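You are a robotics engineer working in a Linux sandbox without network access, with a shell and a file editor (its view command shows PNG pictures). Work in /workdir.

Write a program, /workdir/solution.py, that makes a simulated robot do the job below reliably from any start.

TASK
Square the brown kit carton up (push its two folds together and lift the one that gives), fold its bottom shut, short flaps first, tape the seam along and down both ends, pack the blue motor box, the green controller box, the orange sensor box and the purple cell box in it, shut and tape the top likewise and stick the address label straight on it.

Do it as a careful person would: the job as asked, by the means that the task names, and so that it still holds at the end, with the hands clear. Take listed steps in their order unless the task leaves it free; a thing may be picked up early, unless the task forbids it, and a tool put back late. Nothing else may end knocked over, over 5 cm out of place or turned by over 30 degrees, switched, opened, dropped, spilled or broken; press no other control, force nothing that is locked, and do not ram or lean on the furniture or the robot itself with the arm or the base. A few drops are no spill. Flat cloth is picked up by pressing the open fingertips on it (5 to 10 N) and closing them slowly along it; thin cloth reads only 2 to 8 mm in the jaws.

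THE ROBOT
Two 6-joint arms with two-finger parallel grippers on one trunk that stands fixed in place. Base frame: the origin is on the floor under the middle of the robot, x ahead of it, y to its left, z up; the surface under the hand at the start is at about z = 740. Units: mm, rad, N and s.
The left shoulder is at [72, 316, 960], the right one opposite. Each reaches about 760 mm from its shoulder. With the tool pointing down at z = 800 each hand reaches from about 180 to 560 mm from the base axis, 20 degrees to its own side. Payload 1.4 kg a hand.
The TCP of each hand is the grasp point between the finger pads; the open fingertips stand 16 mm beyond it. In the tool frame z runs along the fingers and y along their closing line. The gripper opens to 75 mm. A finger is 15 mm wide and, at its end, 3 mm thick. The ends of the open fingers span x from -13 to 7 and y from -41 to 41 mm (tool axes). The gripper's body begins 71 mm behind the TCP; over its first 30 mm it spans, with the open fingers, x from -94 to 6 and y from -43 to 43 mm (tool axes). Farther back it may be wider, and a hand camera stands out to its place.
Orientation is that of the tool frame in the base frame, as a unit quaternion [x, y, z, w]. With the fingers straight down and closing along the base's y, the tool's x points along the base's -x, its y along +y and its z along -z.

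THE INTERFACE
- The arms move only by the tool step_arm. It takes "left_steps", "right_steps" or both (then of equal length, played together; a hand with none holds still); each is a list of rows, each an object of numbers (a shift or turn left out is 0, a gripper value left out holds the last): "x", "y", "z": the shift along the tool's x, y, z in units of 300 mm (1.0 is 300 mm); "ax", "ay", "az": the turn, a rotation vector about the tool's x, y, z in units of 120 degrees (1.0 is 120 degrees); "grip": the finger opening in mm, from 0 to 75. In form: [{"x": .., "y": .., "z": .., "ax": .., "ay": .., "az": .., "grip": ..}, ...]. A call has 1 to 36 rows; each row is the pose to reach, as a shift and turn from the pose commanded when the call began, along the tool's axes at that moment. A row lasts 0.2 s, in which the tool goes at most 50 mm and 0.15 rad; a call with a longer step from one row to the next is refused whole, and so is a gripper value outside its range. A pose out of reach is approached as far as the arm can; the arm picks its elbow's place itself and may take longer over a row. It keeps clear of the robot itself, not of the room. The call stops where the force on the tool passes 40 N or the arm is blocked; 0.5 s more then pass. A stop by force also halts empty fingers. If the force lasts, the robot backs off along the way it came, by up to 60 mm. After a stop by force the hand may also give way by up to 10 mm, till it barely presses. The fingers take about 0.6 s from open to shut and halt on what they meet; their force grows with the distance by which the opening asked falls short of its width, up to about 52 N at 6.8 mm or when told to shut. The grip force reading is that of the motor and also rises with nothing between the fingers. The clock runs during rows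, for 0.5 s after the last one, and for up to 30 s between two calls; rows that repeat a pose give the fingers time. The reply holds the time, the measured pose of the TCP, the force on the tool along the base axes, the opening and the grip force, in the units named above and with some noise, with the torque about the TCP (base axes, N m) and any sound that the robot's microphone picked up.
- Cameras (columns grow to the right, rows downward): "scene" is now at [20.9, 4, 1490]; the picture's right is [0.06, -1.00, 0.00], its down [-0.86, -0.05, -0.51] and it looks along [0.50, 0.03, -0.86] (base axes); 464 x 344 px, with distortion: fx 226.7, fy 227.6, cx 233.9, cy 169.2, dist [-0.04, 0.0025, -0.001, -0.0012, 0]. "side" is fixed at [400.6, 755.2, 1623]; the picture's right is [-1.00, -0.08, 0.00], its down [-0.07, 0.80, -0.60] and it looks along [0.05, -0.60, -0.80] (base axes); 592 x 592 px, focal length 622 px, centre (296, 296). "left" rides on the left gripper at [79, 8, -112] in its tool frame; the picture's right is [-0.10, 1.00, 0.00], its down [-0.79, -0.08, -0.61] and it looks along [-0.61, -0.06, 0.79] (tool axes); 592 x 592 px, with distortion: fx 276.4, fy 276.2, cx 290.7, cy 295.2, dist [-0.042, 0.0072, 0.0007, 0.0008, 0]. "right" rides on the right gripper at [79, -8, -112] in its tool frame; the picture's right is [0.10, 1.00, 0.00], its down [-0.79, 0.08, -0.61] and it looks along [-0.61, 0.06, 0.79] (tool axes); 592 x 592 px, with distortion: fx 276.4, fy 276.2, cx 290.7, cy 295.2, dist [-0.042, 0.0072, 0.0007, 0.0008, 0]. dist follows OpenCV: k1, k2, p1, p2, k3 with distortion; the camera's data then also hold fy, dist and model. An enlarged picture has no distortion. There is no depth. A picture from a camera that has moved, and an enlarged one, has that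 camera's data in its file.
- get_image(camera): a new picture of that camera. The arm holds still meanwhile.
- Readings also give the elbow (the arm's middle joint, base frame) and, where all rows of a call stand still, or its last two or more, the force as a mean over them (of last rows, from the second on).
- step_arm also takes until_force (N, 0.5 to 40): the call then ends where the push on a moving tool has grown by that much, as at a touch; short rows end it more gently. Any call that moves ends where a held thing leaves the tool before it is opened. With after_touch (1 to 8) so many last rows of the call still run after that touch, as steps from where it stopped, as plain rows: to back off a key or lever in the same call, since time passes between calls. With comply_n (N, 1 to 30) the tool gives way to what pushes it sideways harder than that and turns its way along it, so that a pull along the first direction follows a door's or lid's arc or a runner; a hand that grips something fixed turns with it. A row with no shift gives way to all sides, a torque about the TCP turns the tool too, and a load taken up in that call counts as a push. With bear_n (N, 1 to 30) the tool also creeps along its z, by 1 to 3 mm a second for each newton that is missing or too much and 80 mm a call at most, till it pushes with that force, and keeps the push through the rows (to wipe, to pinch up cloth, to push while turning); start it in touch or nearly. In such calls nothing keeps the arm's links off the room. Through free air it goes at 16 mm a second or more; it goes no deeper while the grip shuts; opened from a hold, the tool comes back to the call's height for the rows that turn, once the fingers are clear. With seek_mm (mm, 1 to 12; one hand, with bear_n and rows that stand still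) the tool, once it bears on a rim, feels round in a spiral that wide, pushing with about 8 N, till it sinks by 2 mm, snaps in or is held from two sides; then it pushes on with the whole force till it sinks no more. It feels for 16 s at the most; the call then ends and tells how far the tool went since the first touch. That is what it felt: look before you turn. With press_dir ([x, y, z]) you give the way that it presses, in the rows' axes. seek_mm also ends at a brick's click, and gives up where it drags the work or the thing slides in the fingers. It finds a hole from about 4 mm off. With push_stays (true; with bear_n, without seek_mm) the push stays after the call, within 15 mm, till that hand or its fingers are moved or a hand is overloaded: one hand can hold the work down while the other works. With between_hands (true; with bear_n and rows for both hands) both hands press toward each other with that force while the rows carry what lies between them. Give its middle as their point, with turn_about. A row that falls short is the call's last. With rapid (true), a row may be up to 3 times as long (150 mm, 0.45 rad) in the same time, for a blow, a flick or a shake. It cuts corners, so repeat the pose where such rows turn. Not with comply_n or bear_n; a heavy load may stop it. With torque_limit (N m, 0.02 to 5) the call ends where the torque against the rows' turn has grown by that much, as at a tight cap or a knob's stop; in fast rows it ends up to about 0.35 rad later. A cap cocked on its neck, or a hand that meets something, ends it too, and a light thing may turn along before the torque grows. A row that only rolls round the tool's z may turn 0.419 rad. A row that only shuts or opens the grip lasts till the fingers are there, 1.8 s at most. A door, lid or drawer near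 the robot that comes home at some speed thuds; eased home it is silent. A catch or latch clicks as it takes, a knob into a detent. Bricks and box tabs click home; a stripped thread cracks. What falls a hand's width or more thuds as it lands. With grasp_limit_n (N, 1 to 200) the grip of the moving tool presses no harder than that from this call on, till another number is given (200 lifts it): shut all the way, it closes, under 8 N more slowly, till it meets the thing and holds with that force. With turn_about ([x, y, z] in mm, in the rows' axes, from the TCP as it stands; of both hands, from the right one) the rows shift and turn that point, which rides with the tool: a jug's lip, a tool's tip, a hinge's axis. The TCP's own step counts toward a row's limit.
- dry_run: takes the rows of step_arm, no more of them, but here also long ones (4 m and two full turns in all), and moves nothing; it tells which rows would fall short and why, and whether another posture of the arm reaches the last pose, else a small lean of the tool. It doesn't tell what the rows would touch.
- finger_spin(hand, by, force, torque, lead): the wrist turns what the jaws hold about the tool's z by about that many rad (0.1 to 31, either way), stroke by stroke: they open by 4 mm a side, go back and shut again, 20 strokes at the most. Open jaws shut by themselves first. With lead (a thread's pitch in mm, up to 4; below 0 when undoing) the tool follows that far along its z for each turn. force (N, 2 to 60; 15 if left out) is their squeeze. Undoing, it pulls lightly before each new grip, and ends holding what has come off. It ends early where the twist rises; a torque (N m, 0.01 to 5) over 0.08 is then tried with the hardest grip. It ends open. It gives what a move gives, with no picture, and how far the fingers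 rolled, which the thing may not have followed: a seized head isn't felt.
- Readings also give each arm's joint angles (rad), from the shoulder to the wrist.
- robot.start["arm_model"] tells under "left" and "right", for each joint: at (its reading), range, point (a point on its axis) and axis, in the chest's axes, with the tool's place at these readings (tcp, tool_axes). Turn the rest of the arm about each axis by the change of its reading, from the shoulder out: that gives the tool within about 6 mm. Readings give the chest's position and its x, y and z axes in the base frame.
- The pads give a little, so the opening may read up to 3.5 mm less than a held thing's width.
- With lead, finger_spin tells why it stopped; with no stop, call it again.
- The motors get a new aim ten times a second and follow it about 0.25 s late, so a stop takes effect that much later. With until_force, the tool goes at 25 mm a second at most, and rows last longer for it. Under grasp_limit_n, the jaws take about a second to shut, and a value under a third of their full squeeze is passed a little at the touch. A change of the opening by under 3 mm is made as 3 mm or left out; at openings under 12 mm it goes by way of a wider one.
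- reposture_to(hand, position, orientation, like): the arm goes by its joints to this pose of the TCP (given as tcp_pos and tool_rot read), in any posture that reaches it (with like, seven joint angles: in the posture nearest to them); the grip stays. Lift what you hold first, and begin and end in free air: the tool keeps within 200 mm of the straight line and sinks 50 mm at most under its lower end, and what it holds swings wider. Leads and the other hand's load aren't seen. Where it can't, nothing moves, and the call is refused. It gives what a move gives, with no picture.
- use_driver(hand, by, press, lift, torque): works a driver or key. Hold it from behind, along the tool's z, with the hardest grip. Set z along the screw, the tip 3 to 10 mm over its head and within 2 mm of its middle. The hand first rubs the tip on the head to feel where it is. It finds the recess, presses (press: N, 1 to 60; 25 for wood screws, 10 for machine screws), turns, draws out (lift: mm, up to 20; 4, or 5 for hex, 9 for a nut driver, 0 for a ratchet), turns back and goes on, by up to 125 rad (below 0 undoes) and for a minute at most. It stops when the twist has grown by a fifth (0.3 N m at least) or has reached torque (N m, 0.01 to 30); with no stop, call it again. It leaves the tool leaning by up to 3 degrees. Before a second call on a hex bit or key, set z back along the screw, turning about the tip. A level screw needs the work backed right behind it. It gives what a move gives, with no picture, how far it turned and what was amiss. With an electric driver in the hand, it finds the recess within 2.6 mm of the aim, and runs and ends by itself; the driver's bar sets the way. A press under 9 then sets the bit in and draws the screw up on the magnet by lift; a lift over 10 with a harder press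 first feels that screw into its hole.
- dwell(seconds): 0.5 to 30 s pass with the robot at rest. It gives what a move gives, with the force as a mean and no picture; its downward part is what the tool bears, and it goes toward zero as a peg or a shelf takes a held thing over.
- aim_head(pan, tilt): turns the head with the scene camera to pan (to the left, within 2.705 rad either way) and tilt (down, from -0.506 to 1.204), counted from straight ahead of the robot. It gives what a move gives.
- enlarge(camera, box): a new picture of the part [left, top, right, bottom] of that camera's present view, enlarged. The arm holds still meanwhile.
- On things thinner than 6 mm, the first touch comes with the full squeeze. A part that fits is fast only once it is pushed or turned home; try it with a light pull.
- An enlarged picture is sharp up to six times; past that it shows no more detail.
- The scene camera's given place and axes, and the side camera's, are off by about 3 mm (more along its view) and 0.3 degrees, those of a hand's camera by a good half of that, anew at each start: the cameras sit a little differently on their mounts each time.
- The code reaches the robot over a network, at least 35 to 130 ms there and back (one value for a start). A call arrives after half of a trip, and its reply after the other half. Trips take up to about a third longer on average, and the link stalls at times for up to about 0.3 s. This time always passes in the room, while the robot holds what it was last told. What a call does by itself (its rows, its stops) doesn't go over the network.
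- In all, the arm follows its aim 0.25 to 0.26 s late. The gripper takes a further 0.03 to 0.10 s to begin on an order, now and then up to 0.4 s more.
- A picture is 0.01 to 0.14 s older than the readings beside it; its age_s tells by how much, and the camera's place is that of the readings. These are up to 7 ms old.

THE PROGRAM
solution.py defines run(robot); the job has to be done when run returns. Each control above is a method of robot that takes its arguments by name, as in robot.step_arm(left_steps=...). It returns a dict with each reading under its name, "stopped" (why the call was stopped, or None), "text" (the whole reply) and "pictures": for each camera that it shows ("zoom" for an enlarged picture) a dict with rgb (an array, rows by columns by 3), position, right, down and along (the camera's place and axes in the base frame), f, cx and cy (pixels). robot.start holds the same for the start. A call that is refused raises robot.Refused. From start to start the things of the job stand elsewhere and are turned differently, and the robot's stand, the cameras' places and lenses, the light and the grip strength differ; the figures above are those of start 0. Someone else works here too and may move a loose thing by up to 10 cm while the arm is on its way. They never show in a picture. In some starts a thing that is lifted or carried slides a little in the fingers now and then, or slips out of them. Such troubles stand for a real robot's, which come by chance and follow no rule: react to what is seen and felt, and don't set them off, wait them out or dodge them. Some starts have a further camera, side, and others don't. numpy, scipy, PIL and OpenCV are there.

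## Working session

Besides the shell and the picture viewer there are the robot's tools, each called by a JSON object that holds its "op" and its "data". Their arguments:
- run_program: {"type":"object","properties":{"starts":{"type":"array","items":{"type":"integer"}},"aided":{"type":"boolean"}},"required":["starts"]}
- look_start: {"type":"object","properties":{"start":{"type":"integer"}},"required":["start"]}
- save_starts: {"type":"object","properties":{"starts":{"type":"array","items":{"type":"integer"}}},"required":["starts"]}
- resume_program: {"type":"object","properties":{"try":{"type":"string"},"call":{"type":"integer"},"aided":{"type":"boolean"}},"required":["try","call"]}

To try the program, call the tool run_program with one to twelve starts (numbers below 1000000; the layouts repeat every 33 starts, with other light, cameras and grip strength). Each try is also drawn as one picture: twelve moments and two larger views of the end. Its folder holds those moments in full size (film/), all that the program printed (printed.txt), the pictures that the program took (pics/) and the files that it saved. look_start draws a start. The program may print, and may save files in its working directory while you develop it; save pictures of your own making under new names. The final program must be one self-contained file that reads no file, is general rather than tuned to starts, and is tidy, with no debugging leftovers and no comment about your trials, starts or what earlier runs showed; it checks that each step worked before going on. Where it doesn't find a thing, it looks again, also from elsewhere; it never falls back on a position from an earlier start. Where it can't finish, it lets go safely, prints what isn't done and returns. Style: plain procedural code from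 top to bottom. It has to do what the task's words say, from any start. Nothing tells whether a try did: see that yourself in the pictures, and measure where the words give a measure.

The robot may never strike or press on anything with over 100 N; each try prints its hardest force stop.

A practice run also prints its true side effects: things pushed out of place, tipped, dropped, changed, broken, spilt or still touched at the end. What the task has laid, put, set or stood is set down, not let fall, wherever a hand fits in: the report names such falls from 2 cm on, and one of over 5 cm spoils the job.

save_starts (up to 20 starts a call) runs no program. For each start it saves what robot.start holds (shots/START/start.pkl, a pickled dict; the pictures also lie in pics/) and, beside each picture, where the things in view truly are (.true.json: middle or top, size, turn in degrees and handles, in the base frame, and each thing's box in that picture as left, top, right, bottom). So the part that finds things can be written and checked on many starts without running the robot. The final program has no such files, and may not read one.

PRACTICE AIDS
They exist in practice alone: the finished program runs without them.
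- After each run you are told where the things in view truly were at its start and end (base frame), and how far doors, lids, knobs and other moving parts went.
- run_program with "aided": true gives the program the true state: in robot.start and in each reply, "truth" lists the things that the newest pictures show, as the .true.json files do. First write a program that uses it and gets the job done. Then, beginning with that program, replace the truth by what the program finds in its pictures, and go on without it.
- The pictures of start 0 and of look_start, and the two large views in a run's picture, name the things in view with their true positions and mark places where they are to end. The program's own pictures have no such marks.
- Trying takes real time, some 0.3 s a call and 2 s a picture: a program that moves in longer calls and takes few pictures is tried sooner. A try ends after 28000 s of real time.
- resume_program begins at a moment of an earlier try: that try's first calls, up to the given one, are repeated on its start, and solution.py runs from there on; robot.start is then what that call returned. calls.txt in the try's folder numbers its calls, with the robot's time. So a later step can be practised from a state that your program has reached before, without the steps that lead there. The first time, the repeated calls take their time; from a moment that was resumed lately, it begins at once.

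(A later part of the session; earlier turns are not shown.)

```bash
cd /workdir; cat src/square.py src/turn.py src/flaps.py
```

```text
# ---------------------------------------------------------------- squaring the carton up

EDGE = vec(6, 0, 16)


def heading(yaw):
    u = rot(Z, yaw) @ X
    return u, np.cross(Z, u)


def together(steps, **options):
    return move(by_hand(steps), **options)


def leaning(u, inward):
    """Fingers down, leaning along u and closing along it, with the camera toward the robot."""
    return tool_axes(math.tan(math.radians(inward)) * u - Z, np.cross(u, Z))


def wall_pose(point, inward, dip, slant):
    """Both fingertips on a wall at a point: slant off the wall's plane, and in it dip below the way ahead."""
    ahead = np.cross(Z, inward) * -np.sign(inward[1])
    d = math.cos(math.radians(dip)) * ahead - math.sin(math.radians(dip)) * Z
    return tip_pose(point, tool_axes(math.cos(math.radians(slant)) * d + math.sin(math.radians(slant)) * inward, inward), EDGE)


def drag_flat(T, goal):
    """Draws the flat carton over the table with two fingertips on it."""
    points = {"left": vec(-70, -30, 8), "right": vec(110, -30, 12)}

    def on(T, h):
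        return tip_pose(at(T, points[h]), leaning(T[:3, 0], 10 * SIDE[h]))

    way = {h: on(goal, h)[:3, 3] - on(T, h)[:3, 3] for h in HANDS}
    travel({h: shifted(on(T, h), 80 * Z) for h in HANDS}, grips={h: 0 for h in HANDS})
    move({h: [shifted(on(T, h), 15 * Z), shifted(on(T, h), -3 * Z), pressing(h, on(T, h), -6 * Z)]
          + [pressing(h, on(blend(T, goal, t), h), -6 * Z + 3 * unit(way[h])) for t in (0.05, 0.5, 1)] for h in HANDS}, speed=100)
    move({h: [where(h), shifted(where(h), 80 * Z)] for h in HANDS})


def lift_fold(T, height):
    """Pushes the two folds together, lifts the right one and takes it over past the square, so that the carton stays up."""
    o, u = T[:3, 3], T[:3, 0]
    L, R = tip_pose(o - 118 * u, leaning(u, 35)), tip_pose(o + 268 * u + height * Z, leaning(u, -35))
    travel({"left": shifted(L, 90 * Z), "right": shifted(R, 90 * Z)}, grips={h: 0 for h in HANDS})
    move({"left": [shifted(L, 15 * Z), shifted(L, -5 * Z)], "right": [shifted(R, 15 * Z), R]}, speed=90)
    settle({"right": R}, 0.8)
    lag = (S["aim"]["right"][:3, 3] - R[:3, 3]) * Z
    L = tip_pose(at(where("left"), TIP), L[:3, :3])
    move({"left": pressing("left", L, -20 * Z), "right": pressing("right", shifted(R, lag - 14 * u), -3 * u)}, speed=70)
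    fold, stop = at(where("right"), TIP), at(L, TIP)
    show('touch'); print('fold',(fold-o)@T[:3,:3],'stop',(stop-o)@T[:3,:3])

    def arc(angle, push):
        point = fold - SHORT * u + SHORT * (rot(np.cross(u, Z), angle) @ u) - min(5, angle / 2.4) * Z
        return pressing("right", tip_pose(point, R[:3, :3]), push if np.ndim(push) else push * unit(stop - point))

    def both(angle, push):
        return {"left": pressing("left", L, push / 2 * u - (12 + push / 3) * Z), "right": arc(angle, push)}

    for steps in (((0, 30), (4.5, 32)), ((8, 28), (13, 18), (25, 11)), ((45, 7), (70, 6), (92, 5))):
        if together([both(*step) for step in steps], speed=90):
            return
        show(f'arc{steps[-1]}')
        if (at(where("right"), TIP) - at(S["aim"]["right"], TIP)) @ u < steps[-1][1] * 0.9:
            return
    fold = at(where("right"), TIP) + SHORT * (u - Z) + 2.6 * u + 5 * Z
    move({"left": pressing("left", L, 3 * u - 10 * Z), "right": [arc(98, -4.5 * u - 4 * Z), arc(98, -3 * u - 14 * Z)]}, speed=70)
    L = where("left")
    move({"left": [L, shifted(L, 30 * Z - 20 * u), shifted(L, 150 * Z - 150 * u)]}, speed=150)
    move({"right": [arc(angle, -2 * u - 12 * Z) for angle in (110, 122, 133)]}, speed=70)
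    show('over',['right'])
    call("dwell", seconds=6)
    move({"right": [arc(133, 0 * Z)] + [shifted(arc(angle, 0 * Z), 6 * Z) for angle in (120, 105, 90)]}, speed=80)


def hands_up(height=70):
    """Takes both hands off what they touch, up and outward."""
    move({h: [where(h), shifted(where(h), height * Z + 0.3 * height * SIDE[h] * Y)] for h in HANDS}, speed=150)


def push_lying(x, goal_y):
    """Pushes the lying carton sideways by the foot of a wall."""
    u, w = heading(x[2])
    hand = "left" if goal_y < x[1] else "right"
    foot = vec(x[0], x[1], TABLE + 12) - SHORT / 2 * math.cos(math.radians(x[3])) * u

    def beside(middle, u, gap):
        return wall_pose(middle - SIDE[hand] * (HALF[0] + gap) * u, SIDE[hand] * u, 90, 42)

    end = vec(x[0], goal_y, foot[2])
    travel({hand: shifted(beside(foot, u, 45), 170 * Z)}, grips={hand: 70})
    move({hand: [shifted(beside(foot, u, 45), 45 * Z), beside(foot, u, 12), beside(foot, u, -5), beside(end, -Y, -6),
                 beside(end, -Y, 20), shifted(beside(end, -Y, 50), 170 * Z)]}, speed=120)


# ---------------------------------------------------------------- turning the carton over

HEEL = vec(-10, 0, 16)


def squeeze_pose(point, inward, dip):
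    """Both fingertips on an end wall, their line dip off the upright; the fingers stay nearly level, as they slide otherwise."""
    slant = max(math.radians(64), math.acos(min(1.0, 0.22 / math.sin(math.radians(np.clip(dip, 5, 90))))))
    ahead = np.cross(Z, inward) * -np.sign(inward[1])
    d = math.cos(math.radians(dip)) * ahead - math.sin(math.radians(dip)) * Z
    return tip_pose(point, tool_axes(math.cos(slant) * d + math.sin(slant) * inward, -inward), HEEL)


def bearing(p):
    """The way from between the shoulders to a place, in degrees; both arms reach alike across it."""
    return math.degrees(math.atan2(p[1], p[0] - 60))


TURNS = {"lying": ("bottom up", -90, 90), "bottom up": ("on end", 0, -90), "on end": ("upright", 0, -90)}
SQUEEZE = 14.0


def plan_turn(stance, x, goal, facing, spot):
    """A quarter turn between the hands, which take the carton at a spot so far ahead of and above its middle, turn it to face
    a way, tip it over and set it down at goal. Gives how easy that is, the hands' poses along it, and the carton's numbers after it."""
    then, yaw, angle = TURNS[stance]
    skew = (x[2] - yaw - facing + 90) % 180 - 90
    level = pose(carton_pose(stance, x)[:3, 3], rot(Z, facing + skew))
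    corners = np.vstack([at(inv(level) @ T, CORNERS * half) for T, half in tube(stance, x).values()])
    half, after = HALF[int(yaw == 0)], vec(*goal, facing + yaw, 90)

    def hold(hand, dip, t, straight=1.0, gap=0.0, push=0.0, up=0.0):
        R = rot(Z, facing + skew * (1 - straight)) @ rot(Y, angle * t)
        middle = vec(*(x[:2] + (t + straight) / 2 * (goal - x[:2])), TABLE + up - (corners @ R[2]).min())
        own = np.interp(straight, (0, 1), (np.clip(facing + skew, *sorted((bearing(x) / 2 - 4, bearing(x) / 2 + 4))), facing))
        inward, front = -SIDE[hand] * R[:, 1], -SIDE[hand] * rot(Z, own) @ Y
        shear = spot[1] / math.tan(math.radians(x[3])) if push == 0 and t == 0 and stance == "lying" else 0
        point = middle + R @ vec(spot[0], -shear, spot[1]) - (half + gap + 20 * np.linalg.norm(inward - front)) * inward
        return pressing(hand, squeeze_pose(point, front, dip), push * inward + 0.03 * up * Z, HEEL)

    def dip_at(hand, t):
        for dip in range(114, 83, -6) if (angle < 0) == (t == 0) else range(15, 46, 6):
            if all(reach_margin(hand, [hold(hand, dip, t, *how)]) > 0.05 for how in ((t, 35, 0, 15), (1, 0, SQUEEZE, -6 * t), (1, 0, SQUEEZE, 25))):
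                return dip

    ends = {h: (dip_at(h, 0), dip_at(h, 1)) for h in HANDS}
    if None in ends["left"] + ends["right"]:
        return -1000, None, None
    sweep = np.sign(angle) * min(78, *(abs(b - a) for a, b in ends.values()))

    def both(t, straight=1.0, **how):
        return {h: hold(h, (sum(ends[h]) - sweep) / 2 + sweep * t, t, straight, **how) for h in HANDS}

    keys = [both(0, 0, gap=20), both(0), both(1), both(1, gap=20)]
    free = min(12, carton_room(then, after) - 5, *(room(h, [k[h] for k in keys], 40, ["carton"]) for h in HANDS))
    DEV['info']=(ends,sweep,round(free))
    return free + min(0.3 * abs(sweep), 1.5 * (abs(sweep) - 54)), both, after


def quarter_turn(near):
    """Tips the carton over between the hands to its next stance, near a place."""
    stance, x = S["carton"]
    spots = {"lying": [(-32, 10), (-32, 30)], "bottom up": [(30, 33)], "on end": [(31, 28), (31, 10)]}[stance]
    best = -1000, None, None
    for dx, dy, share, spot in itertools.product((0, -20, 25, 50), (0, -25, 25), (0.3, 0.8), spots):
        goal = near + (dx, dy)
        score, both, after = plan_turn(stance, x, goal, share * bearing(goal), spot)
        if score - 0.04 * math.hypot(dx, dy) > best[0]:
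            best = score - 0.04 * math.hypot(dx, dy), both, after; DEV['best']=(round(score),DEV['info'],after,spot)
    _, both, after = best
    if both is None:
        raise Trouble("the carton is out of the hands' reach")
    print('turn',stance,DEV['best'])
    travel(both(0, 0, gap=35, up=15), grips={h: 40 for h in HANDS})
    if not carton_stayed(9):
        return
    together([both(0, 0, gap=18)], speed=120)
    settle(both(0, 0, gap=18), 2.5)
    together([both(0, 0), both(0, 0, push=0.6 * SQUEEZE), both(0, 0.5, push=0.6 * SQUEEZE), both(0, push=SQUEEZE), both(0, push=SQUEEZE, up=25)], speed=80); show('lifted'); film('li')
    together([both(t, push=SQUEEZE, up=25) for t in np.linspace(0, 1, 7)[1:]], speed=120); show('turned'); film('tu')
    together([both(1, push=SQUEEZE * 0.7, up=-6)], speed=60); show('down'); film('do')
    together([both(1), both(1, gap=35, up=15)], speed=100)
    carton_is(TURNS[stance][0], after)
    find_carton([stance])


def slide(goal):
    """Pinches a standing long flap near one end and slides the carton over the table with it."""
    stance, x = S["carton"]

    def hold(side, end, lean, t):
        o, u, w = mouth(stance, x + t * (goal - x))
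        return pose(o + side * (SHORT + CARD) / 2 * w + end * 60 * u + 54 * Z, rot(w, end * lean) @ tool_axes(-Z, end * u))

    def ease(choice):
        hand, *how = choice
        ways = [hold(*how, t) for t in np.linspace(0, 1, 5)]
        return min(40, ease_of({hand: ways + [shifted(T, 55 * Z) for T in ways[::4]]}, 50)) - abs(how[2] - 40) / 4

    score, (hand, *how) = easiest(itertools.product(HANDS, (-1, 1), (-1, 1), (40, 48, 20)), ease, 40)
    print('slide',x,goal,hand,how,score)
    if score < -20:
        if np.abs(goal - x).max() < 15:
            raise Trouble("the carton is out of the hands' reach")
        return slide((x + goal) / 2)
    first, last = hold(*how, 0), hold(*how, 1)
    travel({**PARK, hand: shifted(first, 55 * Z)}, grips={hand: 50})
    if not carton_stayed(10):
        return
    move({hand: first}, speed=120)
    settle({hand: first}, 3)
    move({}, grips={hand: 0}, grasp_limit_n=25); show('pinched',[hand])
    if width(hand) > 1:
        move({hand: [hold(*how, t) for t in np.linspace(0, 1, 7)[1:]]}, speed=110, turn=0.6)
        settle({hand: last}, 3); show('slid',[hand])
        carton_is(stance, goal)
    move({}, grips={hand: 40})
    move({hand: shifted(S["aim"][hand], 55 * Z)})
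    find_carton()


def bring_carton(ease, xs, yaws):
    """Slides the standing carton to the nearest place where a step is easy, if it isn't where it stands."""
    stance, x = S["carton"]

    def easy(x):
        free = carton_room(stance, x) - 5
        return free - 30 if free < -5 else min(free, ease(x))

    x = x - vec(0, 0, 180 * round((x[2] - yaws[0]) / 180), 0)
    carton_is(stance, x)
    places = sorted((vec(*p, x[3]) for p in itertools.product(xs, range(-80, 121, 20), yaws)),
                    key=lambda p: np.linalg.norm((p - x)[:2]) + 3 * abs(p[0] - xs[0]) + 5 * abs(p[2] - yaws[0]))
    if min(yaws) - 3 < x[2] < max(yaws) + 3 and easy(x) > 6:
        return
    best, goal = easiest(places, easy, 11)
    print('bring',x,goal,best)
    for _ in range(5):
        x = S["carton"][1]
        if np.abs((x - goal) * (1, 1, 2, 0)).max() < 25 and easy(x) > min(best - 5, 3):
            return
        slide(goal)
    if easy(S["carton"][1]) < -30:
        raise Trouble("I can't slide the carton to where I can work on it")


# ---------------------------------------------------------------- folding flaps

def mouth(stance, x):
    """The middle of the carton's upper opening, the way along its seam (to the right or ahead) and the way across it."""
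    return at(carton_pose(stance, x), [0, 0, 0]) + HIGH_WALL / 2 * Z, *heading(x[2])


def from_side(hand, u, lean, ahead):
    """Fingers pointing down, inward from the hand's own side and a little ahead, with the camera outward."""
    inward = SIDE[hand] * u
    return rot(u, ahead) @ tool_axes(math.sin(math.radians(lean)) * inward - math.cos(math.radians(lean)) * Z, -inward)


def on_flap(hinge, inward, angle, R, radius=None):
    """A fingertip on the outside of a flap that is folded in by an angle: the tool's pose, and the ways into and along the flap."""
    a = math.radians(angle)
    along, into = math.cos(a) * Z + math.sin(a) * inward, math.cos(a) * inward - math.sin(a) * Z
    radius = radius or np.interp(angle, (-45, 0, 35, 60, 90), (75, 57, 62, 60, 54))
    return tip_pose(hinge + radius * along - np.interp(angle, (110, 165), (4, 11)) * into, R), np.array([into, along])


def on_short_flaps(o, u, w, angle):
    return {h: on_flap(o - SIDE[h] * (LONG + CARD) / 2 * u - CARD * Z + 12 * w, SIDE[h] * u, angle,
                       from_side(h, u, np.interp(angle, (110, 165), (30, 11)), 12)) for h in HANDS}


def on_long_flaps(o, u, w, angle):
    R = {"left": rot(Z, 25) @ from_side("left", -w, 55, 0), "right": from_side("right", -w, 50, 0)}
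    return {h: on_flap(o - 10 * u + SIDE[h] * (SHORT + CARD) / 2 * w, -SIDE[h] * w, angle, R[h]) for h in HANDS}


def pushing(step, push=0.0, up=0.0):
    return {h: pressing(h, shifted(T, up * Z), push * ways[0]) for h, (T, ways) in step.items()}


def shortfall(hand, T, tip, ways):
    """How far a point of the tool lags behind its place along some ways, in mm and as the pushes in N that would make up for it."""
    lag = ways @ (at(T, tip) - at(where(hand), tip))
    softness = np.array([ways @ (at(pressing(hand, T, way, tip), tip) - at(T, tip)) for way in ways])
    return lag, np.linalg.solve(softness.T, lag)


def fold(step, angles, push):
    """Both hands fold their flaps in, equally hard and as hard as the creases turn out to need; gives that push, or None if they stick."""
    slip = dict.fromkeys(HANDS, 0.5)
    for angle in angles:
        share = min(1.0, angle / 15)
        for _ in range(4):
            if move({h: pressing(h, T, vec(share * push, share * slip[h]) @ ways) for h, (T, ways) in step(angle).items()}, speed=110):
                return None
            lags = {h: shortfall(h, T, TIP, ways) for h, (T, ways) in step(angle).items()}
            if DEV.get('film')==2: snap('s','side',vec(420,0,900),420)
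            tell('%d %.1f '%(angle,push)+str({h[0]:(lags[h][0].round().tolist(),round(float(slip[h]),1)) for h in HANDS}))
            if share < 1:
                break
            if push == 13 and sum(lag[0] for lag, _ in lags.values()) > 22:
                return None
            push = float(np.clip(push + 0.4 * sum(need[0] for _, need in lags.values()), 3, 13))
            slip = {h: np.clip(slip[h] + 0.6 * lags[h][1][1], -2, 3) for h in HANDS}
            if max(lag.max() for lag, _ in lags.values()) < (8 if angle < 80 else 12):
                break
    return push


def back_off(hands=HANDS):
    """Takes the hands off whatever they press on, back along the fingers and up."""
    now = {h: where(h) for h in hands}
    move(now, speed=120)
    for h, T in now.items():
        away = [shifted(T, d) for d in (45 * Z - 35 * T[:3, 2], 25 * Z - 25 * T[:3, 2], 30 * Z, -30 * T[:3, 2], 0 * Z)]
        now[h] = easiest(away, lambda T: reach_margin(h, [T]), 0.02)[1]
    move(now, speed=120)


def short_flaps_ease(stance, x):
    steps = [(on_short_flaps(*mouth(stance, x), angle), *how) for angle, *how in ((-35, 0, 50), (-35, 0, 0), (20, 7, 0), (86, 7, 0), (150, 6, 0), (60, 0, 70))]
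    return ease_of(by_hand([pushing(step, 0, up) for step, _, up in steps]), 40, pressed=by_hand([pushing(*step) for step in steps]))


def fold_short_flaps(end, seconds):
    """Folds both short flaps well past level and holds them there, so that they spring back to level. Tells whether they went in."""
    stance = S["carton"][0]
    bring_carton(lambda x: short_flaps_ease(stance, x), (410, 390, 430, 370, 450), (-90, -80, -100, -110))
    frame = mouth(*S["carton"])

    def step(angle):
        return on_short_flaps(*frame, angle)

    travel(pushing(step(-35), 0, 50), grips={h: 40 for h in HANDS})
    if not carton_stayed():
        return False
    together([pushing(step(-35)), pushing(step(-12))], speed=100)
    push = fold(step, (6, 20, 35, 50), 5.5)
    if push:
        move({}, grips={h: 0 for h in HANDS})
        push = fold(step, (68, 86, 105, 125), push)
    if push:
        together([pushing(step(angle), push) for angle in (138, 150)], speed=110); film('deep')
        call("dwell", seconds=seconds)
        together([pushing(step(138)), pushing(step(120)), pushing(step(95)), pushing(step(60), 0, 20), pushing(step(60), 0, 70)], speed=120)
        S["flaps"].update({(wall, end): 92 for wall in SHORT_FLAPS})
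    else:
        back_off()
    find_carton(); film('short')
    return bool(push)


def finger_across(o, u, w, beyond, push, up=0.0, along=-45.0):
    """The left fingers lying nearly flat over the left long flap, their tips so far beyond the seam."""
    T = tip_pose(o + along * u - beyond * w + (2 + up) * Z, rot(Z, 25) @ from_side("left", -w, 70, 0), EDGE)
    return pressing("left", T, -push * Z, EDGE)


def long_flaps_ease(stance, x):
    frame = mouth(stance, x)
    steps = [(on_long_flaps(*frame, angle), *how) for angle, *how in ((-28, 0, 40), (-28, 0, 0), (18, 10, 0), (90, 10, 0))]
    keys, pressed = by_hand([pushing(step, 0, up) for step, _, up in steps]), by_hand([pushing(*step) for step in steps])
    keys["left"].append(finger_across(*frame, -48, 0, 0, 10))
    pressed["left"] += [finger_across(*frame, 20, 24), finger_across(*frame, -48, 24, 0, 10)]
    return ease_of(keys, 70, pressed=pressed)


def fold_long_flaps(end):
    """Folds both long flaps down; the left fingers end across the seam and hold them there. Tells whether that worked."""
    o, u, w = mouth(*S["carton"])

    def step(angle):
        return on_long_flaps(o, u, w, angle)

    together([pushing(step(-28)), pushing(step(-10))], speed=100)
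    push = fold(step, (6, 18, 30), 7.8)
    if push:
        S["flaps"].update({(wall, end): 40 for wall in LONG_FLAPS})
        push = fold(step, (43, 58, 74, 90), push)
    aside = on_flap(o + 40 * u - (SHORT + CARD) / 2 * w, w, 90, step(90)["right"][0][:3, :3], 50)[0]
    held = (push and not move({"left": finger_across(o, u, w, -28, push + 4), "right": pressing("right", aside, -(push + 2) * Z)}, speed=80)
            and not move({"left": [finger_across(o, u, w, -14, push - 1, 9), finger_across(o, u, w, 20, 4, 16), finger_across(o, u, w, 20, 2 * push + 4)]}, speed=80))
    tip = at(where("left"), EDGE) - o; show('both'); print('tip',tip@u,tip@w,tip[2])
    if not held or tip @ w > -7 or tip[2] > 12:
        back_off()
        return False
    T = where("right")
    move({"right": [T, shifted(T, 25 * Z - 25 * w), shifted(T, 70 * Z - 110 * w)]}, speed=150)
    S["flaps"].update({(wall, end): 90 for wall in WALLS})
    carton_is(*S["carton"])
    return True
```

```bash
cd /workdir; cat src/tape.py src/pack.py
```

```text
# ---------------------------------------------------------------- the tape gun

GUN_HOLD = pose([-196, 33.5, -4], tool_axes(vec(0.2, 0, -0.98), X))
GUN_BALLS = np.array([[0, 0, z, 14] for z in (-13, 13)] + [[x, 33.5, 0, 18] for x in (-235, -260, -285)] + [[-32, 14, 0, 28]]
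                     + [[-107 + 28 * math.cos(a), 58.5 + 28 * math.sin(a), z, 27] for a in range(6) for z in (-5, 5)], float)
ROLLER, HANDLE = 12.0, 22.0


def gun_ease(ways, hold):
    """How much room the gun, and the hand that holds it so, have at some poses."""
    balls = np.vstack([np.column_stack([at(G, GUN_BALLS[:, :3]), GUN_BALLS[:, 3]]) for G in ways])
    but = ("gun", "table", "carton")
    return min(distance(balls, blocks_but(but)), ease_of({"right": [G @ hold for G in ways]}, 40, but))


def carry_hold(ways):
    """A hold from above, the other way round than for taping, that the arm can keep through these poses of the gun."""
    holds = [pose([back, 33.5, -4], rot(Y, -lean) @ tool_axes(-Z, -X)) for back, lean in ((-202, 20), (-199, 30), (-208, 10))]
    return easiest(holds, lambda hold: gun_ease(ways, hold), 8)


def gun_way(A, B):
    """Poses of the gun on a low way from one place to another, round the feeder."""
    A, B = (G @ pose(ROLL) for G in (A, B))
    ways = []
    for t, turn, ahead in itertools.product((0.5, 0.2, 0.8), (0.5, 0.2, 0.8), (0, -30, -60)):
        middle = pose(blend(A, B, t)[:3, 3] + ahead * X, blend(A, B, turn)[:3, :3])
        ways.append([shifted(blend(P, Q, k), 24 * Z) @ pose(-ROLL) for P, Q in ((A, middle), (middle, B)) for k in (0, 0.33, 0.67, 1)])
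    return easiest(ways, lambda way: carry_hold(way)[0], 8)


def gun_rest():
    """A place for the gun well out of the carton's way, and turned so that the hand can take it the way it tapes."""
    x, y, z = at(S["places"]["gun"], ROLL)
    places = [pose([S["edge"] + ahead, y - aside, z], rot(Z, yaw)) @ pose(-ROLL)
              for aside in (100, 70, 40, 10, -20, -50) for ahead in (65, 45, 90, 120) for yaw in (60, 48, 72, 84)]

    def ease(G):
        return min(gun_ease([G, shifted(G, 60 * Z)], GUN_HOLD), carry_hold([G])[0])

    roomy = list(itertools.islice((G for G in places if ease(G) > 10), 8)) or [easiest(places, ease)[1]]
    return easiest(roomy, lambda G: gun_way(S["places"]["gun"], G)[0], 6)[1]


def take_gun(hold):
    """Grips the gun's handle; gives the tool's pose in the gun's frame, or None if the gun has been moved or was missed."""
    travel({"right": shifted(S["places"]["gun"] @ hold, 60 * Z)}, grips={"right": 50}, hold=1)
    if look_closely("right", "gun") > 18:
        return None
    T = S["places"]["gun"] @ hold
    move({"right": [shifted(T, 35 * Z), T]}, speed=100)
    settle({"right": T}); show('at gun',['right'])
    if where("right")[2, 3] < T[2, 3] + 8:
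        move({}, grips={"right": 0}, grasp_limit_n=200); show('gripped',['right'])
    if not has_gun():
        move({}, grips={"right": 50})
        move({"right": shifted(T, 60 * Z)})
        return None
    hold = inv(S["places"]["gun"]) @ where("right")
    hold[1, 3] = GUN_HOLD[1, 3]
    del S["things"]["gun"]
    holding("right", inv(hold), GUN_BALLS, 4.4, (-112, 42, -3))
    return hold


def has_gun():
    return abs(width("right") - HANDLE) < 4


def lay_gun(G, hold):
    """Lowers the gun onto the table and lets go of it."""
    if has_gun():
        move({"right": shifted(G @ hold, 1 * Z)}, speed=70)
        settle({"right": G @ hold}, 2.5, 1); show('laid',['right'])
    S["load"], S["held"] = {}, {}
    move({}, grips={"right": 50})
    move({"right": shifted(G @ hold, 60 * Z)})
    it_is("gun", G)


def bring_gun(goal):
    """Carries the gun to a place on the table, just clear of the top."""
    for _ in range(5):
        way = gun_way(S["places"]["gun"], goal)[1]
        hold = take_gun(carry_hold(way)[1])
        if hold is None:
            continue
        move({"right": [G @ hold for G in way]}, speed=130)
        lay_gun(goal, hold)
        if look_closely("right", "gun") < 18:
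            return
    raise Trouble("I can't move the tape gun")


def gun_in_hand(hold):
    """The gun's pose in the tool's frame as the hand's camera shows it, or None; it can slide only between the jaws' faces."""
    pic, jaws = picture("right"), where("right") @ pose(0 * Z, rot(X, 90))
    gun, red = inv(jaws) @ where("right") @ inv(hold), hued(pic, 1, 10, 0.1)
    red -= 0.3 * (1 - np.abs(red)) * np.clip(colours(pic)[2] / 60 - 1, 0, 1)
    T, core = match(pic, [jaws], [(at(gun, CORNERS * (64.5, 10, 15.5) + (-234.5, 33.5, 0)), red), (at(gun, disc(ROLL, 36.5, [27.5])), red)])
    print('in hand', table_numbers(inv(jaws) @ T), share_of(red, core))
    return inv(where("right")) @ T @ gun if share_of(red, core) > 0.3 else None


def hold_now(hold, first):
    """The hold on the gun, allowing for how far it has slid since it was first seen in the hand."""
    now = gun_in_hand(hold)
    if first is None or now is None or gap(first, now)[0] < 4:
        return hold
    return hold @ first @ inv(now)


# ---------------------------------------------------------------- taping

END = HALF[0] + ROLLER
LEGS = {"bottom up": -58.0, "upright": -49.0}


def gun_on(o, u, w, along, up, lean):
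    """The gun's pose with its roller so far toward the robot from the seam's middle and so high, and its handle leaning back."""
    x = -(rot(w, -lean) @ Z)
    return pose(o - along * u + (2 + up) * Z, np.column_stack([x, np.cross(-w, x), -w]))


def sealing_ease(stance, x):
    (o, u, w), down = mouth(stance, x), LEGS[stance]
    stops = ((-END - 28, -45, 3, 0), (-END, down, 3, 6), (-END, 20, 7, 0), (END + 14, 14, 47, 0), (END, down, 47, -6), (END + 40, -30, 38, 0))
    ways = [gun_on(o, u, w, *stop[:3]) for stop in stops]
    pressed = [pressing("right", G @ GUN_HOLD, -stop[3] * u + 4 * Z, inv(GUN_HOLD)[:3, 3]) for G, stop in zip(ways, stops)]
    return min(long_flaps_ease(stance, x), gun_ease(ways, GUN_HOLD), 120 * reach_margin("right", pressed))


def tape_seam(hold, first):
    """Rolls tape up the far end, along the seam and down the near end, and cuts it, while the left fingers hold the carton down."""
    (o, u, w), down = mouth(*S["carton"]), LEGS[S["carton"][0]]
    axes, trim, finger = np.column_stack([-u, -w, Z]), np.zeros(3), where("left")

    def roll(stops, free=(), within=6.0, speed=70):
        """Goes by stops (along, up, lean, push along, push up), and makes up for what the roller lags on the free axes."""
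        for _ in range(3):
            tools = [gun_on(o, u, w, *s[:3]) @ hold for s in stops]
            if move({"right": [pressing("right", T, axes @ (trim + (s[3], 0, s[4])), inv(hold)[:3, 3]) for T, s in zip(tools, stops)],
                     "left": [pressing("left", finger, 0.5 * s[3] * u - 24 * Z, EDGE) for s in stops]}, speed=speed, turn=0.5):
                raise Trouble("the tape gun was held up")
            if not has_gun():
                raise Trouble("the tape gun has slipped out of the hand")
            stops = stops[-1:]
            G=where('right')@inv(hold); print(f"[{DEV['n']}] {np.array(stops[0])} at {(G[:3,3]-o-2*Z)@axes} lean {math.degrees(math.atan2(G[:3,0]@u,-G[2,0])):.0f} roll {math.degrees(math.asin(G[2,2])):.0f} trim {trim} F {force('right')@axes} L {(at(where('left'),EDGE)-o-2*Z)@axes} apart {between(*(arm_balls(h,where(h),width(h)) for h in HANDS)):.0f}",[l for l in S['reply']['text'].split('\n') if 'hear' in l])
            if not free:
                break
            lag, need = shortfall("right", tools[-1], inv(hold)[:3, 3], axes[:, free].T)
            trim[list(free)] = np.clip(trim[list(free)] + 0.7 * need, -2.5, 2.5)
            if np.abs(lag).max() < within:
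                break

    travel({"right": shifted(gun_on(o, u, w, -END - 30, -20, 3) @ hold, -60 * w)}, hold=2)
    hold = hold_now(hold, first)
    for press in (6, 8, 8):
        S["heard"] = ""
        roll([(-END - 28, -45, 3, 0, 0), (-END - 14, down, 3, 0, 0)], (1, 2), speed=120)
        roll([(-END, down, 3, 0, 0), (-END, down, 3, press, 0)])
        roll([(-END, -18, 3, press, 0.8)], (1, 2), 10)
        if "rip" in S["heard"]:
            break
    roll([(-END, -8, 4, 2, 0.8), (-END + 3, 20, 7, 0.8, 0.8), (-END + 26, 20, 10, 0.8, 0)], (0, 1, 2), 9)
    trim[2] = 0
    roll([(-END + 26, ROLLER, 10, 0.8, -8)], (0, 1), 10)
    roll([(-30, ROLLER, 10, 0.8, -8)], (0, 1), 10); film('mid',o,400)
    finger = finger_across(o, u, w, -48, 0, along=10)
    move({"left": [where("left"), shifted(where("left"), 18 * Z), shifted(finger, 18 * Z), finger]}, speed=120)
    finger = where("left")
    roll([(-30, ROLLER, 10, 0.8, -8)])
    roll([(50, ROLLER, 15, 0.8, -8), (END - 32, ROLLER, 30, 0.8, -7)], (0, 1), 10)
    roll([(END - 24, ROLLER, 35, 0.5, -2), (END - 14, ROLLER + 6, 40, 0.5, 0), (END + 14, ROLLER + 2, 47, 0.5, 0), (END + 14, -22, 47, 0, -0.5)], (0, 1, 2), 8)
    trim[0] = 0
    roll([(END, -22, 47, 0, 0), (END, -22, 47, -6, 0)])
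    roll([(END, down, 47, -6, -0.8)], (1, 2), 10); film('down',o-END*u,400)
    S["heard"] = ""
    for lean in (41, 37, 33, 28):
        roll([(END, down, lean, -5, 0)])
        if "snap" in S["heard"]:
            break
    trim[:] = 0
    roll([(END + 4, down, 38, 0, 0), (END + 40, -30, 38, 0, 0), (END + 40, 45, 28, 0, 0)], speed=120); film('off',o,400)
    return hold


def seal(end):
    """Folds the long flaps and tapes them down. Tells whether it got so far."""
    stance = S["carton"][0]
    for _ in range(4):
        bring_carton(lambda x: sealing_ease(stance, x), (430, 415, 445, 400, 460), (-22, -28, -15))
        travel(pushing(on_long_flaps(*mouth(*S["carton"]), -28), 0, 40), grips={"left": 0, "right": 70})
        if carton_stayed():
            break
    if not fold_long_flaps(end):
        return False
    mark('long%d' % end)
    for _ in range(4):
        hold = take_gun(GUN_HOLD)
        if hold is not None:
            break
    else:
        raise Trouble("I can't take the tape gun")
    rest, first = S["places"]["gun"], gun_in_hand(hold)
    move({"right": shifted(rest @ hold, 70 * Z)}, speed=100)
    hold = tape_seam(hold, first)
    back_off(["left"])
    travel({"left": PARK["left"], "right": shifted(rest @ hold, 70 * Z)})
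    lay_gun(rest, hold)
    find_carton()
    return True


# ---------------------------------------------------------------- packing

# For each box: where it goes along the carton (toward the hand's camera), in which row (1: away from the robot),
# how far from its middle it is held, and how far the hand leans away from its camera.
SLOTS = {"blue": (-35, 1, 24, 0), "green": (-39, -1, 28, 0), "orange": (47, 1, -16, 13), "purple": (47, -1, -17, 13)}
FLOOR = TABLE + 2 * CARD


def box_hold(name, lean=0.0, roll=0.0):
    """The tool's pose in the frame of a box that it holds across."""
    return pose([SLOTS[name][2], 0, BOXES[name][0][2]], rot(X, roll) @ rot(Y, -SLOTS[name][3] - lean) @ tool_axes(-Z, X))


def leant(T, lean):
    """A pose of the left hand with the fingers turned so far away from the shoulder."""
    return pose(T[:3, 3], rot(np.cross(T[:3, 3] - (60, 300, 0), Z), lean) @ T[:3, :3])


def way_in(name, x):
    """The tool's poses from over the carton down to a box's place. The hand leans away from the wall, so the box lands on its inner edge."""
    along, row, _, pitch = SLOTS[name]
    frame, half = pose([x[0], x[1], FLOOR], rot(Z, x[2])), BOXES[name][0]
    side = row * np.sign(frame[:3, 1] @ (frame[:3, 3] - (60, 300, 0)))
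    across, slope = (44, 25) if row > 0 else (29, 15)
    edge = vec(0, -side * half[1], -half[2])
    last = pose(vec(along, side * across, 3) + edge * (1, 1, 0), rot(X, side * slope)) @ pose(-edge) @ box_hold(name)
    middle = shifted(last, vec(1.5 * pitch - 1.5, side * 0.8 * slope, 0) - last[:3, 3] * (1, 1, 0))
    way = []
    for up, most in ((185, 30), (140, 16), (95, 4)):
        choices = [leant(frame @ shifted(middle, up * Z), lean) for lean in np.linspace(0, most, 5)]
        way.append(max(choices, key=lambda T: min(0.12, reach_margin("left", [T]))))
    return way + [frame @ T for T in (shifted(middle, 62 * Z), shifted(last, 42 * Z), last)]


def packing_ease(x):
    return min(120 * reach_margin("left", way_in(name, x)) for name in SLOTS)


def pick_box(name):
    """Takes a box across with the left hand and lifts it; tells whether the hand holds it."""
    half = BOXES[name][0]

    def ease(how):
        T = S["places"][name] @ pose(0 * Z, rot(Z, how[0])) @ box_hold(name, *how[1:])
        return ease_of({"left": [T, shifted(T, 60 * Z)]}, 75, (name, "table"))

    tilts = sorted(itertools.product((0, -8, 8, -16, 16, -24, 24), (0, -7, 7, -14, 14, -21, 21)), key=lambda t: math.hypot(t[0], 1.5 * t[1]))
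    score, (turn, lean, roll) = easiest([(turn, *tilt) for tilt in tilts for turn in (0, 180)], ease, 7)
    print('pick',name,turn,lean,roll,score)
    if score < -20:
        raise Trouble(f"the {name} box is out of reach")
    hold = pose(0 * Z, rot(Z, turn)) @ box_hold(name, lean, roll)
    travel({"left": shifted(S["places"][name] @ hold, 60 * Z), "right": PARK["right"]}, grips={"left": 75}, hold=1)
    if look_closely("left", name) > 18:
        return False
    T = S["places"][name] @ hold
    move({"left": [shifted(T, 30 * Z), T]}, speed=100)
    settle({"left": T}); show('at',['left'])
    if where("left")[2, 3] < T[2, 3] + 6:
        move({}, grips={"left": 0}, grasp_limit_n=18); show('gripped',['left'])
    if abs(width("left") - 2 * half[1]) > 6:
        move({}, grips={"left": 75})
        move({"left": shifted(T, 60 * Z)})
        return False
    del S["things"][name]
    holding("left", inv(hold), np.pad(CORNERS * half, ((0, 0), (0, 1))), 0.8)
    move({"left": shifted(T, 60 * Z)}, speed=120); film('lifted',T[:3,3],300)
    return True


def pack_box(name):
    """Puts a box into the carton; tells whether it is in."""
    thick = 2 * BOXES[name][0][1]
    if not pick_box(name):
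        return False
    for _ in range(3):
        way = way_in(name, S["carton"][1])
        if width("left") < thick - 6 or travel({"left": way[0]}) or carton_stayed(4):
            break
    if width("left") > thick - 6:
        move({"left": way[1:3]}, speed=100)
        settle({"left": way[2]}); show('entering',['left']); film('entering',way[2][:3,3],380)
        move({"left": way[3:5]}, speed=80)
        settle({"left": way[4]}, 2.5, 1)
        move({"left": shifted(way[5], S["aim"]["left"][:3, 3] - way[4][:3, 3])}, speed=80)
        settle({"left": way[5]}, 2.5, 1); show('in',['left']); film('in',way[-1][:3,3]+60*Z,380); tipsnap('in','left',290,290)
    packed = width("left") > thick - 6
    S["held"], S["load"] = {}, {}
    move({}, grips={"left": thick + 8})
    if packed:
        move({"left": way[-2::-1]}, speed=130); tipsnap('out','left',290,290); print([(n[:5],t['centre'],t['yaw'],t['tilt']) for n,t in truth().items() if n.endswith(' box')], way[-1]@inv(box_hold(name))[:,3])
    return packed


def pack():
    for name in SLOTS:
        for attempt in range(6):
            bring_carton(packing_ease, (400, 380, 420, 360, 440), (-105, -112, -120, -98))
            if pack_box(name):
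                break
            if attempt or name not in S["things"]:
                find(name, round_about(S["places"][name], 250))
        else:
            raise Trouble(f"I can't get the {name} box into the carton")
        mark(name)
        find_carton()
```

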